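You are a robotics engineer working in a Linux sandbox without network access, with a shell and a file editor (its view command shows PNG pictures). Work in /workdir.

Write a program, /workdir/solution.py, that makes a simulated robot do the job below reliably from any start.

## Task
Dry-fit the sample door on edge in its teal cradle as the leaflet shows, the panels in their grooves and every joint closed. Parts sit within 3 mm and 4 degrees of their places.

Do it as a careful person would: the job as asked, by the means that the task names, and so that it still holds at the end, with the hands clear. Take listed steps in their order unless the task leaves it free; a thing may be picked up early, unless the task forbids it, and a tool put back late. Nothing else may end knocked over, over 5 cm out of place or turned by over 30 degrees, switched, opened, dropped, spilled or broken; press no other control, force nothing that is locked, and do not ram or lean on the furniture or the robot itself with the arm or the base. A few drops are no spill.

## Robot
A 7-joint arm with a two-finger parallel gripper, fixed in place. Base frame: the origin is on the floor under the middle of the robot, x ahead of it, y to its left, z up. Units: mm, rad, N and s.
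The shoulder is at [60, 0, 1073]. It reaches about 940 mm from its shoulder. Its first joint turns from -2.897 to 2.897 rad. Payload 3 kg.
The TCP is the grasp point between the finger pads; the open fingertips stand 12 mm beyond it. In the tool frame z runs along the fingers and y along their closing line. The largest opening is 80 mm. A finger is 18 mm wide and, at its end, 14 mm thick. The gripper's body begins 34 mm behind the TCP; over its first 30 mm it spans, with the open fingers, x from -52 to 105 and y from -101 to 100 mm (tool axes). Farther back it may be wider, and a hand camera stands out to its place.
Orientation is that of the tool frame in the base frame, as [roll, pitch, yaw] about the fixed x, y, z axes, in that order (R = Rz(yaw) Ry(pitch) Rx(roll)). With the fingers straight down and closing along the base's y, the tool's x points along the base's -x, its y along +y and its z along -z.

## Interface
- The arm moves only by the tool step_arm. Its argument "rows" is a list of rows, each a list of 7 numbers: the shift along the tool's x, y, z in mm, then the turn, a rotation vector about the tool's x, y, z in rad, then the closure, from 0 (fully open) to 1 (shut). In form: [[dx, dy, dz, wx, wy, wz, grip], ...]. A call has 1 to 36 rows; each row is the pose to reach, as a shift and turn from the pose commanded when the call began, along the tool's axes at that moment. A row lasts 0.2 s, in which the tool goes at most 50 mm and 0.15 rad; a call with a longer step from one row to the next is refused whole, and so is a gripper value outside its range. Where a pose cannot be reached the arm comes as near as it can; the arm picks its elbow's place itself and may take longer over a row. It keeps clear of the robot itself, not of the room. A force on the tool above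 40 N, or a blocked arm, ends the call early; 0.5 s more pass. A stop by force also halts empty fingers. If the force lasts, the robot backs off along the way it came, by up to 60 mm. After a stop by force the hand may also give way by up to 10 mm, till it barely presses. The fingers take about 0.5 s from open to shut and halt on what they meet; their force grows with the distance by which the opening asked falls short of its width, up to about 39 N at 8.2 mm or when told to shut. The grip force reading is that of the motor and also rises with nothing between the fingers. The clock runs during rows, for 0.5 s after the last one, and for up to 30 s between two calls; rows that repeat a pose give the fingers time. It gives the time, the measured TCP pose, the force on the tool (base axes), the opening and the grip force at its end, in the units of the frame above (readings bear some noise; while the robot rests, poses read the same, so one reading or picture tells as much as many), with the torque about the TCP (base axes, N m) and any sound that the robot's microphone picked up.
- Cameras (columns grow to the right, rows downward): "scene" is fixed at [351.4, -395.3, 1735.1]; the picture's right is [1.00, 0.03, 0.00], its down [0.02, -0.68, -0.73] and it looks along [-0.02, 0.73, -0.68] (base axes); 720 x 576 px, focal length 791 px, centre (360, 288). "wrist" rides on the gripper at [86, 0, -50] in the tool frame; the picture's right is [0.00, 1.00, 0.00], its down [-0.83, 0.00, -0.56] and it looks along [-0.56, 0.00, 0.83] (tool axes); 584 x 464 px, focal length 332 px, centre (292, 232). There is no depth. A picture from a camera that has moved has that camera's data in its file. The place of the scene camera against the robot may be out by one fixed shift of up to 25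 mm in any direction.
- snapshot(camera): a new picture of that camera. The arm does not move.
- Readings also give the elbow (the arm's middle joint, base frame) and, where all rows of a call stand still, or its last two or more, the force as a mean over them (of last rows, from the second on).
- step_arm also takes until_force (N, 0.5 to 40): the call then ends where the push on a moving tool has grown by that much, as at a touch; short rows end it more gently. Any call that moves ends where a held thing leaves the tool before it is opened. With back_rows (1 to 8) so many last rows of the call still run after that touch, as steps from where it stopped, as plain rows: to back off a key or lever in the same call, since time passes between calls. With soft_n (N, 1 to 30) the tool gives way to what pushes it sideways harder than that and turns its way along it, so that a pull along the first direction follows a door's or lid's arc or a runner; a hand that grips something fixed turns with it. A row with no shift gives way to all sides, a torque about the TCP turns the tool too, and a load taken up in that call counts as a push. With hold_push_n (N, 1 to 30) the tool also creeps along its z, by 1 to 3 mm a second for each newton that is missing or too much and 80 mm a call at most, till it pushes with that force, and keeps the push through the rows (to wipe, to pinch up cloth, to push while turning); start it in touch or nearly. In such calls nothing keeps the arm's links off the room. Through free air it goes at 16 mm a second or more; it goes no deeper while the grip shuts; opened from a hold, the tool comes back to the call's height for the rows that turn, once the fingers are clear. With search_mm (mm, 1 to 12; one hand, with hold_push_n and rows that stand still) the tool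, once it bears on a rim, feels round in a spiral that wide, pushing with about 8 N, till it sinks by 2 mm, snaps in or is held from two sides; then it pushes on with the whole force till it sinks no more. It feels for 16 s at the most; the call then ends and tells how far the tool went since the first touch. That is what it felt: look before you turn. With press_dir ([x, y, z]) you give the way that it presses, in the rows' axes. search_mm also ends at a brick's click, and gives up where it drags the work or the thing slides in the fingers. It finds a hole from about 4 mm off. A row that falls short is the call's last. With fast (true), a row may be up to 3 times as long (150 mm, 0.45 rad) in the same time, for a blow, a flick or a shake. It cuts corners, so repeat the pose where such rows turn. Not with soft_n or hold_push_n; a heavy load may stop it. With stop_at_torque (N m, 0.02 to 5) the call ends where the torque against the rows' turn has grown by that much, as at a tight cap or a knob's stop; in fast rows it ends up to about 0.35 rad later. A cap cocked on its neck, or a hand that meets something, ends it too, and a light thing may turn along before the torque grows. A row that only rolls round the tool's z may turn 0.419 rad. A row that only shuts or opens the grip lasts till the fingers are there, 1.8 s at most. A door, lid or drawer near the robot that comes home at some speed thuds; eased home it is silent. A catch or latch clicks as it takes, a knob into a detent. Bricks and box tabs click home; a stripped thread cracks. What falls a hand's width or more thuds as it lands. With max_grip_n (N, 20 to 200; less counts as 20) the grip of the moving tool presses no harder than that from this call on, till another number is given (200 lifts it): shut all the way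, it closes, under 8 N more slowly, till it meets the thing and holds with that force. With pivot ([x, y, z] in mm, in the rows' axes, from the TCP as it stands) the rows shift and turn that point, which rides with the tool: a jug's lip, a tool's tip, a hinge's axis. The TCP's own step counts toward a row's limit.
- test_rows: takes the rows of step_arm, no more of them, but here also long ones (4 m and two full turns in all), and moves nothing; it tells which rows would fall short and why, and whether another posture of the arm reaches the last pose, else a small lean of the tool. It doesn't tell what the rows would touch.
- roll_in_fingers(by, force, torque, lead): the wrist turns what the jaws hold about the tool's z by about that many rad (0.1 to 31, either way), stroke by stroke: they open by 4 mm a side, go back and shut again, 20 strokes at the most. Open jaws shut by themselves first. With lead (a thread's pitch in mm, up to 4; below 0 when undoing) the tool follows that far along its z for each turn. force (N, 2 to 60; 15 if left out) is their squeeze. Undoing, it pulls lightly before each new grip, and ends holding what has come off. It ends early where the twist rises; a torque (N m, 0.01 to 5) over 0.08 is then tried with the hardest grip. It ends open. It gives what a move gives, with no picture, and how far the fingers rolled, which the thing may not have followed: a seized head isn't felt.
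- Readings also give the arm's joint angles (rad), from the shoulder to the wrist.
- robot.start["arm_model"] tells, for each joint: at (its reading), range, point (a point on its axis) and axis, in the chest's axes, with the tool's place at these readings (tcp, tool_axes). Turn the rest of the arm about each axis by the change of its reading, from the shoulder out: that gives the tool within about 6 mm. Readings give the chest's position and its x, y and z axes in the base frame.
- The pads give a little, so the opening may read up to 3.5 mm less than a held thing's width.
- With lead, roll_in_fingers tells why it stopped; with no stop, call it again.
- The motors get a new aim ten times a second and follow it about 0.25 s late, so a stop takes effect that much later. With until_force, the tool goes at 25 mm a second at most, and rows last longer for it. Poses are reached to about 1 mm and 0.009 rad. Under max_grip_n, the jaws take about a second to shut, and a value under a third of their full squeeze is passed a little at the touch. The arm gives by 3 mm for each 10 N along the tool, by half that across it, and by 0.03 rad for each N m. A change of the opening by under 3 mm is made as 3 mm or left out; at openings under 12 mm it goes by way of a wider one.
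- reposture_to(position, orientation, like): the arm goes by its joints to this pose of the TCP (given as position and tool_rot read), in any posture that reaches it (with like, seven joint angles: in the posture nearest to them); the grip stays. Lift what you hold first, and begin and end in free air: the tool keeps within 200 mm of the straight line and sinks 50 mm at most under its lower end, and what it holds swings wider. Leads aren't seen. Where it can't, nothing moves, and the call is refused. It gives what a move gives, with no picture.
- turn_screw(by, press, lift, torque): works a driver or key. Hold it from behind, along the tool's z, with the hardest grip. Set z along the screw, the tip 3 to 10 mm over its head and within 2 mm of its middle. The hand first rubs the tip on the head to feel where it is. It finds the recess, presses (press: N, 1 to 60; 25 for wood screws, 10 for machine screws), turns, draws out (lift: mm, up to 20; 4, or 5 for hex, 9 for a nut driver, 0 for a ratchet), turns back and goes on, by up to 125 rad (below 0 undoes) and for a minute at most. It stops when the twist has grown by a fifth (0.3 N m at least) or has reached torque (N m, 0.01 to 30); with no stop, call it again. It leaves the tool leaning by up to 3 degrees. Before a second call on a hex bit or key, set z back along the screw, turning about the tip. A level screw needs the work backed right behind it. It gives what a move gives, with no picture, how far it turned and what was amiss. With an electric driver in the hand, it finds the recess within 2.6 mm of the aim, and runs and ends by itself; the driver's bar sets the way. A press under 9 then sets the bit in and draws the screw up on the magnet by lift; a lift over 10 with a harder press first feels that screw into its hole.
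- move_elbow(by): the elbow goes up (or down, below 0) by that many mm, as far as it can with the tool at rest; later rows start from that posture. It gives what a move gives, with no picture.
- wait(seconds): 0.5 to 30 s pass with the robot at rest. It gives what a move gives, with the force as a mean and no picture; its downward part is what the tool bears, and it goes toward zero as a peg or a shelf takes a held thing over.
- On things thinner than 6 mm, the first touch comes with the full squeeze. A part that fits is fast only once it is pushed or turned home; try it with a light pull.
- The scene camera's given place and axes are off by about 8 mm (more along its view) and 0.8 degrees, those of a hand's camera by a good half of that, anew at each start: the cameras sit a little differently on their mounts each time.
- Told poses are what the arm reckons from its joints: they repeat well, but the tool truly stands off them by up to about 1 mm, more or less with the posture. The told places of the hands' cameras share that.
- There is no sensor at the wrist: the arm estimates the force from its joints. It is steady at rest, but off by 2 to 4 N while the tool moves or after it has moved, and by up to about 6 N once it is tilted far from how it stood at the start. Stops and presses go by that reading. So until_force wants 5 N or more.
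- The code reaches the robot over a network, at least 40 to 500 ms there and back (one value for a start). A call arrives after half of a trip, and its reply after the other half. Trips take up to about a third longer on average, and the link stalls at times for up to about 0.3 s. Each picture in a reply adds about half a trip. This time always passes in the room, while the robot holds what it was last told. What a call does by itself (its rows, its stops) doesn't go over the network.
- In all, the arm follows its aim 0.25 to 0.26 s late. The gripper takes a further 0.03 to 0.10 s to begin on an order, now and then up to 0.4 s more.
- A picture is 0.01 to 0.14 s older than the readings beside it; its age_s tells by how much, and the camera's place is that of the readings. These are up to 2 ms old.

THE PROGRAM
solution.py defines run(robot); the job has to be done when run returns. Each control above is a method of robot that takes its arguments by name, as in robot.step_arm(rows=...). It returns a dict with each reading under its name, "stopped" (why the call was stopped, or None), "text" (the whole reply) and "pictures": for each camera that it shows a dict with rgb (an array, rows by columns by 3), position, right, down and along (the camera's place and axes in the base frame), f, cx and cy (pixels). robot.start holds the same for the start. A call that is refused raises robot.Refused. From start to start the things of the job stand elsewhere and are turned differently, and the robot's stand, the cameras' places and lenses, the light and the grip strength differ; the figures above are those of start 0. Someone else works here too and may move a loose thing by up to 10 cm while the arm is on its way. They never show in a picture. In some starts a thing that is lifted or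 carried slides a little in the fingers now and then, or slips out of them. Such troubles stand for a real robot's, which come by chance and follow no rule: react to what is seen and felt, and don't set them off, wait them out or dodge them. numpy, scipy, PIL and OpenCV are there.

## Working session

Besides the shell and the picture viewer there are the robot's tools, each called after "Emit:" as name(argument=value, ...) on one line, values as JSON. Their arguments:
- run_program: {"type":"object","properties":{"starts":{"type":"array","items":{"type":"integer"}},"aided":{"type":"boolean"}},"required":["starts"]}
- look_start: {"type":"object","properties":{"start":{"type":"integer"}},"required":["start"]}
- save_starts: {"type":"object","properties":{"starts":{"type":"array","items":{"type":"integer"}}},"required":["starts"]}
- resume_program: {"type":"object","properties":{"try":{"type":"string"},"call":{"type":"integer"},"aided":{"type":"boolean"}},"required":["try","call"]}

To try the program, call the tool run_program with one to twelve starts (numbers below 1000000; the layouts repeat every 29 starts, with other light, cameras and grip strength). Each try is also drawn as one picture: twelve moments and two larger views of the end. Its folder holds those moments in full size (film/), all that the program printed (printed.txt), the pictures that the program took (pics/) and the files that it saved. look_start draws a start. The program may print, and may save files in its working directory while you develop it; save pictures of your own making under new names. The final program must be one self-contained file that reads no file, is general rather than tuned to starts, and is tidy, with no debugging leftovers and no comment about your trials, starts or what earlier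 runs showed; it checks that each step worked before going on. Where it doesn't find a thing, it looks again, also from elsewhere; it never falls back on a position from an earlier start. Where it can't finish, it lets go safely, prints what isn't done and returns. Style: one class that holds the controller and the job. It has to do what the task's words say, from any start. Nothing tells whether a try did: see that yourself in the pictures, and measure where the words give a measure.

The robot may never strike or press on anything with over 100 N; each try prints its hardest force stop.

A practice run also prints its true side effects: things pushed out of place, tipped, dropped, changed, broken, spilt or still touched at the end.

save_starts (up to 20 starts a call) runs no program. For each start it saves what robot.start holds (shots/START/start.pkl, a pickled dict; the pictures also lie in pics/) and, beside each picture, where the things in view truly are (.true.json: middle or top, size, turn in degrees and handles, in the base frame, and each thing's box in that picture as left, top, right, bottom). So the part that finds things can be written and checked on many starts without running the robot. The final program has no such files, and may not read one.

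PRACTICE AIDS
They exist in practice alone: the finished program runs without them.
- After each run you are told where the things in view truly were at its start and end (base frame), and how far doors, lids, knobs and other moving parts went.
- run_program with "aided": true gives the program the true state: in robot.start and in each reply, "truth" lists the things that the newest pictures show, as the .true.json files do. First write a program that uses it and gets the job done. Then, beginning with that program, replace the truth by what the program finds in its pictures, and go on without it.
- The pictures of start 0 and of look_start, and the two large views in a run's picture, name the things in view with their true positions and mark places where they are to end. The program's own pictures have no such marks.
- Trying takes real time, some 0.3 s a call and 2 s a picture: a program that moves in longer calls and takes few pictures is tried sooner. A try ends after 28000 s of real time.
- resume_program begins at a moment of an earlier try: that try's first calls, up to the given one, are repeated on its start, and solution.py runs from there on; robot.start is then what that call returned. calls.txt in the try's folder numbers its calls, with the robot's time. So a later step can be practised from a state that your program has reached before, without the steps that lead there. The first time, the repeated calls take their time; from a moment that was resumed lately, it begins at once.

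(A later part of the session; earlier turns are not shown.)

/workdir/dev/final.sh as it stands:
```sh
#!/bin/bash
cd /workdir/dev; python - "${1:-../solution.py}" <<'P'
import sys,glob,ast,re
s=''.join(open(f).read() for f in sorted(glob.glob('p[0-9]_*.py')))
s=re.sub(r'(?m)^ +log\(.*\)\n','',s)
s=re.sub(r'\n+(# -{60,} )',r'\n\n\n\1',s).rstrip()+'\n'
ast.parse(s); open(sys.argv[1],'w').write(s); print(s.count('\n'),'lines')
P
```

Emit:
run_program(starts=[238,267,296,239,268,218,192,214,215,216,217,219])

```text
start 238: the program ran to its end; ended at 778 s after 356 calls; force stops 0; side effects: none; picture: runs/031_start238/film.png
truly, at the start (base frame, mm): door stile middle [359.0, 355.0, 754.0], turned -46.0 degrees; door stile middle [481.0, 608.0, 754.0], turned -45.0 degrees; end rail middle [180.0, 541.0, 741.0], turned -65.0 degrees; mid rail middle [121.0, 637.0, 741.0], turned -163.0 degrees; end rail middle [284.0, 828.0, 741.0], turned -95.0 degrees; door panel middle [580.0, 269.0, 796.0], turned -45.0 degrees; door panel middle [658.0, 346.0, 796.0], turned -45.0 degrees; door cradle middle [403.0, 530.0, 777.0], turned -45.0 degrees; sample door kit board middle [403.0, 530.0, 743.0], turned -45.0 degrees
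truly, at the end (base frame, mm): door stile middle [403.0, 531.0, 764.0], turned -45.0 degrees; door stile middle [403.0, 531.0, 919.0], turned -45.0 degrees; end rail middle [306.0, 628.0, 842.0], turned -45.0 degrees; mid rail middle [403.0, 531.0, 842.0], turned 135.0 degrees; end rail middle [500.0, 434.0, 842.0], turned 135.0 degrees; door panel middle [452.0, 482.0, 841.0], turned -45.0 degrees; door panel middle [354.0, 580.0, 841.0], turned -45.0 degrees; door cradle middle [403.0, 530.0, 777.0], turned -45.0 degrees; sample door kit board middle [403.0, 530.0, 743.0], turned -45.0 degrees
The door is dry-fitted.
calls 356 real 1167 | 356 END  0

start 267: the program ran to its end; ended at 715 s after 312 calls; force stops 0; side effects: none; picture: runs/031_start267/film.png
truly, at the start (base frame, mm): door stile middle [359.0, 355.0, 754.0], turned -46.0 degrees; door stile middle [481.0, 608.0, 754.0], turned -45.0 degrees; end rail middle [180.0, 541.0, 741.0], turned -65.0 degrees; mid rail middle [121.0, 637.0, 741.0], turned -162.0 degrees; end rail middle [284.0, 828.0, 741.0], turned -95.0 degrees; door panel middle [580.0, 269.0, 796.0], turned -45.0 degrees; door panel middle [658.0, 346.0, 796.0], turned -45.0 degrees; door cradle middle [403.0, 530.0, 777.0], turned -45.0 degrees; sample door kit board middle [403.0, 530.0, 743.0], turned -45.0 degrees
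truly, at the end (base frame, mm): door stile middle [403.0, 531.0, 764.0], turned -45.0 degrees; door stile middle [402.0, 531.0, 919.0], turned -45.0 degrees; end rail middle [305.0, 628.0, 842.0], turned -45.0 degrees; mid rail middle [403.0, 530.0, 842.0], turned -45.0 degrees; end rail middle [500.0, 433.0, 842.0], turned 135.0 degrees; door panel middle [451.0, 482.0, 841.0], turned -45.0 degrees; door panel middle [353.0, 580.0, 841.0], turned -45.0 degrees; door cradle middle [403.0, 530.0, 777.0], turned -45.0 degrees; sample door kit board middle [403.0, 530.0, 743.0], turned -45.0 degrees
The door is dry-fitted.
calls 312 real 1027 | 312 END  0

start 296: the program ran to its end; ended at 474 s after 261 calls; force stops 0; side effects: none; picture: runs/031_start296/film.png
truly, at the start (base frame, mm): door stile middle [359.0, 355.0, 754.0], turned -46.0 degrees; door stile middle [481.0, 608.0, 754.0], turned -45.0 degrees; end rail middle [180.0, 541.0, 741.0], turned -65.0 degrees; mid rail middle [121.0, 637.0, 741.0], turned -163.0 degrees; end rail middle [284.0, 828.0, 741.0], turned -95.0 degrees; door panel middle [580.0, 269.0, 796.0], turned -45.0 degrees; door panel middle [658.0, 346.0, 796.0], turned -45.0 degrees; door cradle middle [403.0, 530.0, 777.0], turned -45.0 degrees; sample door kit board middle [403.0, 530.0, 743.0], turned -45.0 degrees
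truly, at the end (base frame, mm): door stile middle [404.0, 530.0, 764.0], turned -45.0 degrees; door stile middle [404.0, 531.0, 919.0], turned -45.0 degrees; end rail middle [501.0, 433.0, 842.0], turned 135.0 degrees; mid rail middle [404.0, 530.0, 842.0], turned -45.0 degrees; end rail middle [306.0, 628.0, 842.0], turned -45.0 degrees; door panel middle [452.0, 482.0, 841.0], turned -45.0 degrees; door panel middle [354.0, 580.0, 841.0], turned -45.0 degrees; door cradle middle [403.0, 530.0, 777.0], turned -45.0 degrees; sample door kit board middle [403.0, 530.0, 743.0], turned -45.0 degrees
The door is dry-fitted.
calls 261 real 670 | 261 END  0

start 239: the program ran to its end; ended at 916 s after 400 calls; force stops 0; side effects: none; picture: runs/031_start239/film.png
truly, at the start (base frame, mm): door stile middle [505.0, 240.0, 754.0], turned -90.0 degrees; door stile middle [720.0, 240.0, 754.0], turned -90.0 degrees; end rail middle [728.0, 530.0, 741.0], turned 177.0 degrees; mid rail middle [486.0, 503.0, 741.0], turned -176.0 degrees; end rail middle [429.0, 264.0, 736.0], turned -141.0 degrees; door panel middle [550.0, -70.0, 796.0], turned -90.0 degrees; door panel middle [660.0, -70.0, 796.0], turned -90.0 degrees; door cradle middle [610.0, 240.0, 777.0], turned -90.0 degrees; sample door kit board middle [610.0, 240.0, 743.0], turned -90.0 degrees
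truly, at the end (base frame, mm): door stile middle [610.0, 240.0, 764.0], turned -90.0 degrees; door stile middle [610.0, 242.0, 919.0], turned 90.0 degrees; end rail middle [610.0, 103.0, 842.0], turned 90.0 degrees; mid rail middle [610.0, 240.0, 842.0], turned -90.0 degrees; end rail middle [610.0, 378.0, 842.0], turned -90.0 degrees; door panel middle [610.0, 173.0, 841.0], turned -90.0 degrees; door panel middle [610.0, 310.0, 841.0], turned -90.0 degrees; door cradle middle [610.0, 240.0, 777.0], turned -90.0 degrees; sample door kit board middle [610.0, 240.0, 743.0], turned -90.0 degrees
Mishap: the top stile slipped out of the fingers.
Mishap: the top stile slipped out of the fingers.
Mishap: the top stile slipped out of the fingers.
Mishap: the mid rail slipped out of the fingers.
Mishap: the mid rail slipped out of the fingers.
The door is dry-fitted.
calls 400 real 1202 | 400 END  5

start 268: the program ran to its end; ended at 612 s after 289 calls; force stops 0; side effects: none; picture: runs/031_start268/film.png
truly, at the start (base frame, mm): door stile middle [505.0, 240.0, 754.0], turned -90.0 degrees; door stile middle [720.0, 240.0, 754.0], turned -90.0 degrees; end rail middle [728.0, 530.0, 741.0], turned 177.0 degrees; mid rail middle [486.0, 503.0, 741.0], turned -176.0 degrees; end rail middle [429.0, 264.0, 736.0], turned -141.0 degrees; door panel middle [550.0, -70.0, 796.0], turned -90.0 degrees; door panel middle [660.0, -70.0, 796.0], turned -90.0 degrees; door cradle middle [610.0, 240.0, 777.0], turned -90.0 degrees
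truly, at the end (base frame, mm): door stile middle [610.0, 241.0, 764.0], turned -90.0 degrees; door stile middle [610.0, 241.0, 919.0], turned -90.0 degrees; end rail middle [610.0, 103.0, 842.0], turned 89.0 degrees; mid rail middle [610.0, 240.0, 842.0], turned -90.0 degrees; end rail middle [610.0, 378.0, 842.0], turned -90.0 degrees; door panel middle [610.0, 172.0, 841.0], turned -90.0 degrees; door panel middle [610.0, 310.0, 841.0], turned -90.0 degrees; door cradle middle [610.0, 240.0, 777.0], turned -90.0 degrees; sample door kit board middle [610.0, 240.0, 743.0], turned -90.0 degrees
Mishap: the end rail slipped out of the fingers.
The door is dry-fitted.
calls 289 real 828 | 289 END  1

start 218: the program ran to its end; ended at 537 s after 282 calls; force stops 0; side effects: none; picture: runs/031_start218/film.png
truly, at the start (base frame, mm): door stile middle [518.0, 183.0, 754.0], turned 83.0 degrees; door stile middle [770.0, 240.0, 754.0], turned -90.0 degrees; end rail middle [477.0, 392.0, 735.0], turned 143.0 degrees; mid rail middle [647.0, 576.0, 741.0], turned 1.0 degrees; end rail middle [511.0, 516.0, 741.0], turned -36.0 degrees; door panel middle [600.0, -70.0, 796.0], turned -90.0 degrees; door panel middle [710.0, -70.0, 796.0], turned -90.0 degrees; door cradle middle [660.0, 240.0, 777.0], turned -90.0 degrees; sample door kit board middle [660.0, 240.0, 743.0], turned -90.0 degrees
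truly, at the end (base frame, mm): door stile middle [660.0, 240.0, 764.0], turned 90.0 degrees; door stile middle [660.0, 242.0, 919.0], turned -90.0 degrees; end rail middle [660.0, 102.0, 842.0], turned 90.0 degrees; mid rail middle [660.0, 242.0, 842.0], turned 90.0 degrees; end rail middle [660.0, 378.0, 842.0], turned -90.0 degrees; door panel middle [660.0, 173.0, 841.0], turned -90.0 degrees; door panel middle [660.0, 310.0, 841.0], turned -90.0 degrees; door cradle middle [660.0, 240.0, 777.0], turned -90.0 degrees; sample door kit board middle [660.0, 240.0, 743.0], turned -90.0 degrees
The door is dry-fitted.
calls 282 real 700 | 282 END  0

start 192: the program ran to its end; ended at 451 s after 240 calls; force stops 0; side effects: none; picture: runs/031_start192/film.png
truly, at the start (base frame, mm): door stile middle [482.0, -43.0, 754.0], turned 75.0 degrees; door stile middle [720.0, 140.0, 754.0], turned -90.0 degrees; end rail middle [704.0, 353.0, 741.0], turned 152.0 degrees; mid rail middle [662.0, 489.0, 741.0], turned -90.0 degrees; end rail middle [460.0, 475.0, 741.0], turned 149.0 degrees; door panel middle [550.0, -170.0, 796.0], turned -90.0 degrees; door panel middle [660.0, -170.0, 796.0], turned -90.0 degrees
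truly, at the end (base frame, mm): door stile middle [610.0, 141.0, 764.0], turned 90.0 degrees; door stile middle [610.0, 140.0, 919.0], turned -90.0 degrees; end rail middle [610.0, 3.0, 842.0], turned 90.0 degrees; mid rail middle [610.0, 140.0, 842.0], turned -89.0 degrees; end rail middle [610.0, 278.0, 842.0], turned -90.0 degrees; door panel middle [610.0, 73.0, 841.0], turned -90.0 degrees; door panel middle [610.0, 210.0, 841.0], turned -90.0 degrees; door cradle middle [610.0, 140.0, 777.0], turned -90.0 degrees; sample door kit board middle [610.0, 140.0, 743.0], turned -90.0 degrees
The door is dry-fitted.
calls 240 real 586 | 240 END  0

start 214: the program ran to its end; ended at 396 s after 213 calls; force stops 0; side effects: none; picture: runs/031_start214/film.png
truly, at the start (base frame, mm): door stile middle [455.0, 140.0, 754.0], turned -90.0 degrees; door stile middle [670.0, 140.0, 754.0], turned -90.0 degrees; end rail middle [426.0, 562.0, 741.0], turned 103.0 degrees; mid rail middle [413.0, 479.0, 741.0], turned 84.0 degrees; end rail middle [416.0, 120.0, 741.0], turned -4.0 degrees; door panel middle [500.0, -170.0, 796.0], turned -90.0 degrees; door panel middle [610.0, -170.0, 796.0], turned -90.0 degrees; door cradle middle [560.0, 140.0, 777.0], turned -90.0 degrees; sample door kit board middle [560.0, 140.0, 743.0], turned -90.0 degrees; sample door leaflet middle [831.0, 108.0, 853.0], turned -91.0 degrees
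truly, at the end (base frame, mm): door stile middle [560.0, 140.0, 764.0], turned -90.0 degrees; door stile middle [560.0, 139.0, 919.0], turned -90.0 degrees; end rail middle [560.0, 3.0, 842.0], turned 90.0 degrees; mid rail middle [559.0, 141.0, 842.0], turned 90.0 degrees; end rail middle [559.0, 278.0, 842.0], turned -90.0 degrees; door panel middle [560.0, 73.0, 841.0], turned -90.0 degrees; door panel middle [559.0, 210.0, 841.0], turned -90.0 degrees; door cradle middle [560.0, 140.0, 777.0], turned -90.0 degrees; sample door kit board middle [560.0, 140.0, 743.0], turned -90.0 degrees
The door is dry-fitted.
calls 213 real 510 | 213 END  0

start 215: the program ran to its end; ended at 468 s after 262 calls; force stops 0; side effects: none; picture: runs/031_start215/film.png
truly, at the start (base frame, mm): door stile middle [349.0, 419.0, 754.0], turned -40.0 degrees; door stile middle [481.0, 608.0, 754.0], turned -45.0 degrees; end rail middle [116.0, 662.0, 741.0], turned -140.0 degrees; mid rail middle [36.0, 672.0, 741.0], turned -152.0 degrees; end rail middle [153.0, 556.0, 741.0], turned -59.0 degrees; door panel middle [580.0, 269.0, 796.0], turned -45.0 degrees; door panel middle [658.0, 346.0, 796.0], turned -45.0 degrees; door cradle middle [403.0, 530.0, 777.0], turned -45.0 degrees; sample door kit board middle [403.0, 530.0, 743.0], turned -45.0 degrees
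truly, at the end (base frame, mm): door stile middle [403.0, 531.0, 764.0], turned -45.0 degrees; door stile middle [403.0, 530.0, 919.0], turned -45.0 degrees; end rail middle [500.0, 432.0, 842.0], turned 135.0 degrees; mid rail middle [402.0, 530.0, 842.0], turned 135.0 degrees; end rail middle [305.0, 628.0, 842.0], turned -45.0 degrees; door panel middle [451.0, 482.0, 841.0], turned -45.0 degrees; door panel middle [354.0, 579.0, 841.0], turned -45.0 degrees; door cradle middle [403.0, 530.0, 777.0], turned -45.0 degrees; sample door kit board middle [403.0, 530.0, 743.0], turned -45.0 degrees
The door is dry-fitted.
calls 262 real 614 | 262 END  0

start 216: the program ran to its end; ended at 574 s after 263 calls; force stops 0; side effects: none; picture: runs/031_start216/film.png
truly, at the start (base frame, mm): door stile middle [546.0, 114.0, 754.0], turned 103.0 degrees; door stile middle [770.0, 90.0, 754.0], turned -90.0 degrees; end rail middle [775.0, 295.0, 741.0], turned 121.0 degrees; mid rail middle [671.0, 436.0, 741.0], turned -45.0 degrees; end rail middle [531.0, 356.0, 741.0], turned -179.0 degrees; door panel middle [600.0, -220.0, 796.0], turned -90.0 degrees; door panel middle [710.0, -220.0, 796.0], turned -90.0 degrees
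truly, at the end (base frame, mm): door stile middle [660.0, 90.0, 764.0], turned 90.0 degrees; door stile middle [661.0, 89.0, 919.0], turned -90.0 degrees; end rail middle [661.0, -46.0, 842.0], turned 90.0 degrees; mid rail middle [660.0, 91.0, 842.0], turned 90.0 degrees; end rail middle [660.0, 228.0, 842.0], turned -90.0 degrees; door panel middle [660.0, 23.0, 841.0], turned -90.0 degrees; door panel middle [660.0, 160.0, 841.0], turned -90.0 degrees; door cradle middle [660.0, 90.0, 777.0], turned -90.0 degrees; sample door kit board middle [660.0, 90.0, 743.0], turned -90.0 degrees
The door is dry-fitted.
calls 263 real 718 | 263 END  0

start 217: the program ran to its end; ended at 465 s after 252 calls; force stops 0; side effects: none; picture: runs/031_start217/film.png
truly, at the start (base frame, mm): door stile middle [435.0, 350.0, 754.0], turned -45.0 degrees; door stile middle [587.0, 502.0, 754.0], turned -45.0 degrees; end rail middle [114.0, 669.0, 739.0], turned 161.0 degrees; mid rail middle [295.0, 419.0, 741.0], turned 60.0 degrees; end rail middle [339.0, 770.0, 741.0], turned -166.0 degrees; door panel middle [686.0, 163.0, 796.0], turned -45.0 degrees; door panel middle [764.0, 240.0, 796.0], turned -45.0 degrees; door cradle middle [509.0, 424.0, 777.0], turned -45.0 degrees; sample door kit board middle [509.0, 424.0, 743.0], turned -45.0 degrees; sample door leaflet middle [703.0, 616.0, 853.0], turned -47.0 degrees
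truly, at the end (base frame, mm): door stile middle [510.0, 424.0, 764.0], turned -45.0 degrees; door stile middle [510.0, 424.0, 919.0], turned -45.0 degrees; end rail middle [412.0, 522.0, 842.0], turned -45.0 degrees; mid rail middle [508.0, 426.0, 842.0], turned 135.0 degrees; end rail middle [607.0, 327.0, 842.0], turned 135.0 degrees; door panel middle [557.0, 377.0, 841.0], turned -45.0 degrees; door panel middle [460.0, 474.0, 841.0], turned -45.0 degrees; door cradle middle [509.0, 424.0, 777.0], turned -45.0 degrees; sample door kit board middle [509.0, 424.0, 743.0], turned -45.0 degrees
The door is dry-fitted.
calls 252 real 638 | 252 END  0

start 219: the program ran to its end; ended at 492 s after 265 calls; force stops 0; side effects: none; picture: runs/031_start219/film.png
truly, at the start (base frame, mm): door stile middle [293.0, 421.0, 754.0], turned -45.0 degrees; door stile middle [445.0, 573.0, 754.0], turned -45.0 degrees; end rail middle [181.0, 805.0, 741.0], turned -17.0 degrees; mid rail middle [294.0, 768.0, 741.0], turned 49.0 degrees; end rail middle [37.0, 692.0, 748.0], turned -135.0 degrees; door panel middle [544.0, 233.0, 796.0], turned -45.0 degrees; door panel middle [622.0, 311.0, 796.0], turned -45.0 degrees; door cradle middle [368.0, 495.0, 777.0], turned -45.0 degrees; sample door kit board middle [368.0, 495.0, 743.0], turned -45.0 degrees
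truly, at the end (base frame, mm): door stile middle [368.0, 494.0, 764.0], turned -45.0 degrees; door stile middle [367.0, 495.0, 919.0], turned -45.0 degrees; end rail middle [270.0, 592.0, 842.0], turned -45.0 degrees; mid rail middle [368.0, 495.0, 842.0], turned 135.0 degrees; end rail middle [465.0, 397.0, 842.0], turned 135.0 degrees; door panel middle [416.0, 447.0, 841.0], turned -45.0 degrees; door panel middle [319.0, 544.0, 841.0], turned -45.0 degrees; door cradle middle [368.0, 495.0, 777.0], turned -45.0 degrees; sample door kit board middle [368.0, 495.0, 743.0], turned -45.0 degrees
The door is dry-fitted.
calls 265 real 665 | 265 END  0
```

```bash
cd /workdir; for s in 238 267 296 239 268 218; do echo "== $s"; grep -E " drag |stock" runs/031_start$s/log.txt | grep -A1 " drag " | grep -v "^--" | sed -E 's/(bot|top|pan)\[[^]]*\][0-9.]+ ?//g' | cut -c1-170; done
```

```text
== 238
57 drag end rail [-295.5 126.4 9] [-352.6 77.8 9] [122 30.2] 22 -0.35 0 [-4.5 23.4 25 89 -15.7 -15.7]
83 stock [end[-165 -150 10]0.81 mid[-275 -124 10]0.80 end[-325 105 9]0.81]
83 drag end rail [-324.8 104.5 9.4] [-331.5 43.9 9.4] [117 30.2] 56 -2.6 0 [-0.78 -24.1 -0 -86.9 -27.4 27.4]
108 stock [end[-165 -150 10]0.81 mid[-275 -124 10]0.79 end[-330 84 9]0.83]
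108 drag end rail [-329.7 84.1 9.3] [-358.5 43.3 9.3] [50 0] 56 -3.1 0 [-4.5 -23.4 -0 -89 -15.7 15.7]
133 stock [end[-165 -150 10]0.81 mid[-275 -124 10]0.80 end[-340 72 10]0.84]
133 drag end rail [-340.4 72 9.5] [-369 31 9.5] [50 0] 56 -3.1 0 [-4.5 -23.4 -0 -89 -15.7 15.7]
157 stock [end[-165 -150 10]0.81 mid[-275 -124 10]0.81 end[-361 46 10]0.85]
== 267
51 drag end rail [-295.2 126.1 9.4] [-352.5 77.8 9.4] [122.1 30.2] 22 -0.35 0 [-4.5 -23.4 -25 -89 -15.7 15.7]
79 stock [end[-165 -150 10]0.73 end[-336 90 9]0.76 mid[-275 -124 10]0.71 ]
79 drag end rail [-336.4 90.3 9.3] [-336.6 59.5 9.3] [30.8 0] 56 -3.1 0 [-4.5 -23.4 -0 -89 -15.7 15.7]
103 stock [end[-165 -150 10]0.72 end[-338 72 9]0.77 mid[-275 -124 10]0.72 ]
103 drag end rail [-338.1 72.2 9.4] [-367.4 31.7 9.4] [50 0] 56 -3.1 0 [-4.5 -23.4 -0 -89 -15.7 15.7]
127 stock [end[-165 -150 10]0.72 mid[-275 -124 10]0.72 end[-361 43 10]0.77 ]
== 296
51 drag end rail [-295.2 126.4 9.6] [-352.5 78.1 9.6] [122.1 30.2] 22 -0.35 0 [-4.5 -23.4 -25 -89 -15.7 15.7]
80 stock [end[-165 -150 10]0.83 end[-349 77 10]0.84 mid[-275 -124 10]0.82]
== 239
112 drag end rail [-290.1 118.4 9.1] [-341 103.1 9.1] [53.1 0] 22 0.15 0 [-0.78 24.1 -25 -33.8 -107.3 107.3]
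137 stock [mid[-263 -124 10]0.78 end[-341 103 9]0.77 end[-24 -181 4]0.67]
== 268
53 drag end rail [-290.1 118.3 9] [-341.1 103.1 9] [53.1 0] 22 0.15 0 [-0.78 24.1 -25 -33.8 -107.3 107.3]
80 stock [end[-341 104 9]0.72 mid[-263 -124 9]0.71 end[-24 -181 4]0.63]
== 218
51 drag mid rail [-336.2 -13.4 9.4] [-311.2 -12.8 9.4] [25 0] 56 -3.1 0 [-4.5 23.4 -0 -20.5 -116.4 116.4]
79 stock [mid[-325 -13 9]0.80 end[-152 -183 4]0.67 end[-276 -149 10]0.66 ]
```

```bash
cd /workdir/dev && mkdir -p bak8 && cp p[0-9]_*.py bak8/ && ./final.sh /tmp/clean.py && awk 'length>120' /tmp/clean.py | wc -l && sed -n 1,345p /tmp/clean.py
```

```text
1767 lines
0
"""Dry-fits the sample door in its cradle, in the order of the leaflet.

Poses are 4x4 matrices in mm. The kit frame has its origin on the board under the middle of the
cradle, x along the door (to the right, seen from the robot), y away from the robot and z up.
The frames of the parts lie as the kit frame does when the part stands in the door.
"""
from collections import Counter
from contextlib import suppress
from functools import cache
from itertools import islice, product, takewhile
from types import SimpleNamespace

import cv2
import numpy as np
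from scipy.sparse.csgraph import dijkstra
from scipy.spatial import ConvexHull
from scipy.spatial.transform import Rotation


# ---------------------------------------------------------------- poses

def shift(x=0.0, y=0.0, z=0.0):
    pose = np.eye(4)
    pose[:3, 3] = x, y, z
    return pose


def turn(x=0.0, y=0.0, z=0.0):
    """Rotation by a rotation vector given in degrees."""
    pose = np.eye(4)
    pose[:3, :3] = cv2.Rodrigues(np.radians([x, y, z], dtype=float))[0]
    return pose


def from_twist(twist):
    return shift(*twist[:3]) @ turn(*np.degrees(twist[3:]))


def to_twist(pose):
    return np.r_[pose[:3, 3], Rotation.from_matrix(pose[:3, :3]).as_rotvec()]


def inv(pose):
    return np.linalg.inv(pose)


def apply(pose, points):
    return np.asarray(points, float) @ pose[:3, :3].T + pose[:3, 3]


def apart(a, b):
    """Distance in mm and angle in degrees between two poses."""
    twist = to_twist(inv(a) @ b)
    return np.linalg.norm(twist[:3]), np.degrees(np.linalg.norm(twist[3:]))


# ---------------------------------------------------------------- shapes

def prism(outline, low, high, axis):
    """Corners and edges of an outline drawn out along an axis."""
    n = len(outline)
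    corners = np.array([np.insert(np.array(p, float), axis, t) for t in (low, high) for p in outline])
    pairs = [(k + i, k + (i + 1) % n) for k in (0, n) for i in range(n)] + [(i, i + n) for i in range(n)]
    return corners, corners[np.array(pairs)]


def block(x0, x1, y0, y1, z0, z1):
    return prism([(y0, z0), (y1, z0), (y1, z1), (y0, z1)], x0, x1, 0)


def tongue(x0, x1, heights):
    """Corners and edges of a 6 mm plate through these heights; at its tips it is chamfered."""
    rings = np.array([[(x1 - inset, y, z), (x0 + inset, y, z), (x0 + inset, -y, z), (x1 - inset, -y, z)]
                      for z in heights for inset, y in [(3, 1.8) if abs(z) > 62 else (0, 3)]], float)
    pairs = (rings[[0, -1]], np.roll(rings[[0, -1]], 1, 1)), (rings[:-1], rings[1:])
    return rings.reshape(-1, 3), np.concatenate([np.stack(pair, 2).reshape(-1, 2, 3) for pair in pairs])


def make_shape(prisms, spacing=3.0):
    """Points along the edges for fitting, hull planes for hiding and boxes for keeping clear."""
    points, directions, numbers = [], [], []
    for number, (a, b) in enumerate(np.concatenate([edges for _, edges in prisms])):
        length = np.linalg.norm(b - a)
        n = int(min(length / spacing, 12 + length / (3 * spacing)))
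        points += [a + (b - a) * (i + 0.5) / n for i in range(n)]
        directions += [(b - a) / length] * n
        numbers += [number] * n
    bounds = np.array([(corners.min(0), corners.max(0)) for corners, _ in prisms])
    return SimpleNamespace(
        points=np.array(points), directions=np.array(directions), numbers=np.array(numbers),
        corners=[corners for corners, _ in prisms],
        hulls=[np.unique(ConvexHull(corners).equations.round(5), axis=0) for corners, _ in prisms],
        box_poses=np.array([shift(*middle) for middle in bounds.mean(1)]),
        box_halves=(bounds[:, 1] - bounds[:, 0]) / 2)


def grooved_outline(low_groove, high_groove, mouth):
    """Section (width, thickness) of a stile or rail."""
    plain = [(22.5, -9.5), (22.5, 9.5)]
    grooved = [(22.5, -9.5), (22.5, -mouth), (12.5, -3.3), (12.5, 3.3), (22.5, mouth), (22.5, 9.5)]
    return (grooved if high_groove else plain) + [(-w, -t) for w, t in (grooved if low_groove else plain)]


def stile_shape(groove_up, ends_only=False):
    corners, edges = prism([(t, w) for w, t in grooved_outline(not groove_up, groove_up, 4.45)], -160, 160, 0)
    return make_shape([(corners, edges[edges[:, 0, 0] == edges[:, 1, 0]] if ends_only else edges)], 2.0)


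def rail_shape(two_grooves):
    tenons = [tongue(-12.5 if two_grooves else -22.5, 12.5, end * np.array([55, 61.5, 64.5])) for end in (-1, 1)]
    return make_shape([prism(grooved_outline(two_grooves, True, 3.3), -55, 55, 2)] + tenons)


def slots(places, half_length, height):
    return [block(x - half_length, x + half_length, y + side * 3.3, y + side * 18, 0, height)
            for x, y in places for side in (-1, 1)]


def cradle():
    prisms = [block(-185, 185, -45, 45, 0, CRADLE_FLOOR)]
    for end in (-1, 1):
        prisms.append(prism([(end * 160.6, CRADLE_FLOOR), (end * 178, CRADLE_FLOOR), (end * 178, 90),
                             (end * 166.6, 90), (end * 160.6, 69)], -16, 16, 1))
        for side in (-1, 1):
            prisms.append(prism([(side * 10.2, CRADLE_FLOOR), (side * 24, CRADLE_FLOOR), (side * 24, 34),
                                 (side * 13, 34)], end * 95, end * 160, 0))
    return prisms


def leaflet_shape():
    """The sheet leans back by 30 degrees from its foot."""
    shape = make_shape([prism([(0, 0), (1, 0), (153.5, 264), (152.5, 264)], -210, 210, 0)])
    shape.box_poses, shape.box_halves = np.array([turn(x=-30) @ shift(z=152.5)]), np.array([[210, 0.5, 152.5]])
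    return shape


def finger_shape(gap):
    outlines = ([(0, 11), (14, 11), (14, -6), (0, -6)], [(8, -6), (15, -3), (26, -22), (26, -36), (18, -36), (18, -22)])
    return make_shape([prism([(side * (gap / 2 + y), z) for y, z in outline], -9.5, 9.5, 0)
                       for side in (-1, 1) for outline in outlines])


def pad_shape():
    """The straight edges that the hand camera sees of the open fingers' dark pads."""
    right = np.array([[(8.65, 42, 9.5), (8.65, 48, 9.5)], [(8.65, 49.4, -4.6), (8.65, 49.4, 7.5)],
                      [(-8.65, 42, -5.65), (-8.65, 47.5, -5.65)], [(-7, 48.45, -5.65), (7, 48.45, -5.65)]])
    edges = np.concatenate([right, right * [1, -1, 1]])
    shape = make_shape([(edges.reshape(-1, 3), edges)], 0.6)
    shape.hulls = []
    return shape


CRADLE_FLOOR = 10.0
STILE_TOP = CRADLE_FLOOR + 45
MIDDLE = STILE_TOP + 55
HOLDER_HEIGHT = 11.0
PARTS = {"stile": 2, "rail": 3, "panel": 2}
HALF_SIZES = {"stile": np.array([160, 9.5, 22.5]), "rail": np.array([22.5, 9.5, 55]),
              "panel": np.array([55.2, 3, 64.5])}
HALF_TURNS = [np.eye(4), turn(z=180), turn(x=180), turn(y=180)]
RAIL_HOLDERS = [(-270, -60), (-360, -60), (-270, 50)]
PANEL_STANDS = [(310, -60), (310, 50)]
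BOARD = [block(-440, 440, -160, 160, -12, 0)]
SLOTS = slots(RAIL_HOLDERS, 29.6, HOLDER_HEIGHT) + slots(PANEL_STANDS, 49.3, 33)
SHAPES = {
    "kit": make_shape(BOARD + cradle() + SLOTS),
    "board": make_shape(BOARD),
    "cradle": make_shape(cradle()),
    "slots": make_shape(SLOTS),
    "pads": pad_shape(),
    "table": make_shape([block(-900, 900, -300, 700, -60, -12)]),
    "leaflet": leaflet_shape(),
    "bottom stile": stile_shape(True),
    "top stile": stile_shape(False),
    "stile ends": stile_shape(False, ends_only=True),
    "end rail": rail_shape(False),
    "mid rail": rail_shape(True),
    "rail": make_shape([block(-22.5, 22.5, -9.5, 9.5, -55, 55), block(-12.5, 12.5, -2.5, 2.5, -64, 64)]),
    "panel": make_shape([tongue(-55.2, 55.2, (-64.5, -61.5, 61.5, 64.5))], 1.0),
    "panel field": make_shape([block(-45, 45, -3, 3, -54, 54)]),
}


def body(kind, pose, sigma=None):
    """A thing in the scene; `step` is the step of the leaflet that it fulfils."""
    return SimpleNamespace(kind=kind, pose=pose, sigma=sigma, step=None, nudged=False)


def family(kind):
    return kind.split()[-1]


def upright(part):
    return part.pose[2, 2] > 0.9


def same_poses(kind, pose):
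    """The poses in which a part looks the same as in this one."""
    turns = HALF_TURNS[:2] if "stile" in kind else HALF_TURNS[::2] if kind == "end rail" else HALF_TURNS
    return [pose @ half_turn for half_turn in turns]


def top_up(part):
    """Of the poses that look the same, gives a part the one that is most upright."""
    part.pose = max(same_poses(part.kind, part.pose), key=lambda pose: pose[2, 2])


# ---------------------------------------------------------------- kinematics

LEAST_ROOM = 0.1
ELBOW_LIMIT = -30.0     # the arm stops for its own body when the elbow goes farther back


def arm_model(start):
    model = start["arm_model"]
    chest = shift(*start["chest position"])
    chest[:3, :3] = np.array(start["chest axes"]).T
    tool = shift(*model["tcp"])
    tool[:3, :3] = Rotation.from_matrix(np.array(model["tool_axes"]).T).as_matrix()
    axes = np.array(model["axis"]) @ chest[:3, :3].T
    axes /= np.linalg.norm(axes, axis=1, keepdims=True)
    low, high = np.array(model["range"]).T
    return SimpleNamespace(at=np.array(model["at"]), low=low, high=high, points=apply(chest, model["point"]),
                           axes=axes, cross=np.array([np.cross(np.eye(3), a) for a in axes]), tool=chest @ tool)


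def forward(arm, joints):
    """Tool poses, joint points and joint axes for rows of joint angles."""
    chain = np.tile(np.eye(4), (len(joints), 1, 1))
    points, axes = [], []
    for j, cross in enumerate(arm.cross):
        points.append(chain[:, :3, :3] @ arm.points[j] + chain[:, :3, 3])
        axes.append(chain[:, :3, :3] @ arm.axes[j])
        angle = (joints[:, j] - arm.at[j])[:, None, None]
        chain[:, :3, :3] = chain[:, :3, :3] @ (np.eye(3) + np.sin(angle) * cross + (1 - np.cos(angle)) * cross @ cross)
        chain[:, :3, 3] = points[-1] - chain[:, :3, :3] @ arm.points[j]
    return chain @ arm.tool, np.stack(points, 1), np.stack(axes, 1)


def solve_joints(arm, poses, joints, steps=40, relax=0.3):
    """Damped least squares that also eases away from the joint limits; gives joints and which ones arrived."""
    for step in range(steps):
        tool, points, axes = forward(arm, joints)
        spin = Rotation.from_matrix(poses[..., :3, :3] @ tool[:, :3, :3].transpose(0, 2, 1)).as_rotvec()
        error = np.c_[(poses[..., :3, 3] - tool[:, :3, 3]) / 300, spin][..., None]
        jac_t = np.concatenate([np.cross(axes, tool[:, None, :3, 3] - points) / 300, axes], 2)
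        jac = jac_t.transpose(0, 2, 1)
        ease = np.exp((arm.low - joints) / 0.25) - np.exp((joints - arm.high) / 0.25)
        ease[:, 2] -= 0.15 * joints[:, 2]
        ease[:, 4] -= 0.03 * joints[:, 4]
        forwards = np.cross(axes[:, :3], points[:, 3:4] - points[:, :3])[..., 0] / 300
        ease[:, :3] += forwards * np.minimum(np.exp((ELBOW_LIMIT - points[:, 3:4, 0]) / 60), 2)
        ease = ease[..., None] * relax * (step < steps - 8)
        change = (jac_t @ np.linalg.solve(jac @ jac_t + 1e-3 * np.eye(6), error - jac @ ease) + ease)[..., 0]
        change /= np.maximum(1, np.abs(change).max(1, keepdims=True) / 0.4)
        joints = np.clip(joints + change, arm.low, arm.high)
    return joints, np.linalg.norm(error[..., 0], axis=1) < 0.002


def joint_room(arm, joints):
    """The least distance to a joint limit, the stretched elbow or the robot's body, in rad.

    With the wrist nearly straight its rolling joints swing wide, so they need more room.
    """
    room = np.minimum(joints - arm.low, arm.high - joints)
    room[:, [4, 6]] -= 0.5 * np.exp(-(joints[:, 5:6] / 0.3) ** 2)
    elbow = (forward(arm, joints)[1][:, 2:4, 0] - ELBOW_LIMIT) / 200
    return np.c_[room, joints[:, 3] - 0.45, elbow + [0.1, 0]].min(1)


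def postures(arm, pose, near):
    """Elbow-up joint angles that reach the pose, the roomiest and closest to `near` first."""
    reach = pose[:3, 3] - arm.points[0]
    heading = np.arctan2(reach[1], reach[0])
    seeds = [near] + [[heading - 0.8 * swing, 0.5, swing, 1.8, twist, 0.8 - abs(twist) / 4, roll]
                      for swing, twist, roll in product((-1.0, 0.0, 1.0), (0.0, 2.2, -2.2), (-2.6, -0.8, 1.0))]
    joints, arrived = solve_joints(arm, pose, np.array(seeds))
    room = joint_room(arm, joints)
    heights = forward(arm, joints)[1][:, :, 2]
    elbow_up = (heights[:, 3] > (heights[:, 1] + heights[:, 5]) / 2 + 20) & (np.abs(joints[:, 2]) < 1.6)
    cost = 0.06 * np.abs(joints - near).sum(1) - 3 * np.minimum(room, 0.5) + 0.1 * np.abs(joints[:, 4])
    return [joints[i] for i in np.argsort(cost) if arrived[i] and elbow_up[i] and room[i] > LEAST_ROOM]


# ---------------------------------------------------------------- keeping clear

def boxes(bounds):
    """Poses and half sizes of boxes given as (x0, x1, y0, y1, z0, z1)."""
    bounds = np.array(bounds, float).reshape(-1, 3, 2)
    return np.array([shift(*middle) for middle in bounds.mean(2)]), np.ptp(bounds, axis=2) / 2


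def boxes_of(bodies):
    return (np.concatenate([b.pose @ SHAPES[b.kind].box_poses for b in bodies]),
            np.concatenate([SHAPES[b.kind].box_halves for b in bodies]))


def finger_boxes(gap):
    steps = [(0, 14, -6, 11.5), (4, 21, -14, -6), (8, 26, -36, -14)]
    return boxes([(-9, 9, side * (gap / 2 + y0), side * (gap / 2 + y1), z0, z1)
                  for side in (-1, 1) for y0, y1, z0, z1 in steps])


def hand_boxes():
    poses, halves = boxes([(-21, 21, -101, 101, -50, -34), (-26, 26, -101, 101, -70, -50),
                           (-31, 31, -102, 102, -108, -70), (-52, -28, -17, 17, -84, -44),
                           (30, 90, -13, 13, -105, -70), (-65, 65, -65, 65, -230, -108)])
    return np.concatenate([poses, [shift(91, 0, -66) @ turn(y=-34)]]), np.concatenate([halves, [[14, 14, 14]]])


def clearance(poses, moving, fixed):
    """For each pose of a set of moving boxes, their least gap to the fixed boxes (below 0: overlap)."""
    (own, a), (others, b) = moving, fixed
    relative = inv(others) @ (np.reshape(poses, (-1, 1, 4, 4)) @ own)[:, :, None]
    rot, t = relative[..., :3, :3], relative[..., :3, 3:]
    size, a, b = np.abs(rot), a[:, None, None, :], b[:, :, None]
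    faces = np.maximum(np.abs(t[..., 0]) - b[..., 0] - (size * a).sum(-1),
                       np.abs((rot * t).sum(-2)) - a[..., 0, :] - (size * b).sum(-2))
    one, two = [1, 2, 0], [2, 0, 1]
    edges = (np.abs(t[..., two, :] * rot[..., one, :] - t[..., one, :] * rot[..., two, :])
             - b[..., one, :] * size[..., two, :] - b[..., two, :] * size[..., one, :]
             - a[..., one] * size[..., two] - a[..., two] * size[..., one]) / np.sqrt(np.maximum(1 - rot ** 2, 1e-4))
    return np.maximum(faces.max(-1), np.where(size < 0.999, edges, -np.inf).max((-1, -2))).min((1, 2))


def gap_between(bodies, others):
    return clearance(np.eye(4), boxes_of(bodies), boxes_of(others))[0] if bodies and others else np.inf


def link_clearance(arm, joints, frame, fixed):
    """The same for the forearm and the wrist, whose motor stands out to one side; the boxes are given in `frame`."""
    _, points, axes = forward(arm, joints)
    elbow, wrist = points[:, 3], points[:, 5]
    balls = apply(inv(frame), np.stack([elbow, (elbow + wrist) / 2, wrist, wrist + 60 * axes[:, 5]], 1))
    local = np.einsum("mij,nkj->nkmi", inv(fixed[0])[:, :3], np.dstack([balls, np.ones(balls.shape[:2])]))
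    return (np.linalg.norm(np.maximum(np.abs(local) - fixed[1], 0), axis=-1).min(2) - [70, 70, 70, 57]).min(1)


# ---------------------------------------------------------------- pictures

FIXED = [1e-3] * 6
ARM_SIGMA = [0.7, 0.7, 0.7, 0.1, 0.1, 0.1]
MOUNT_SIGMA = [8, 8, 8, 0.45, 0.45, 0.45]
KIT = body("kit", np.eye(4), FIXED)
```

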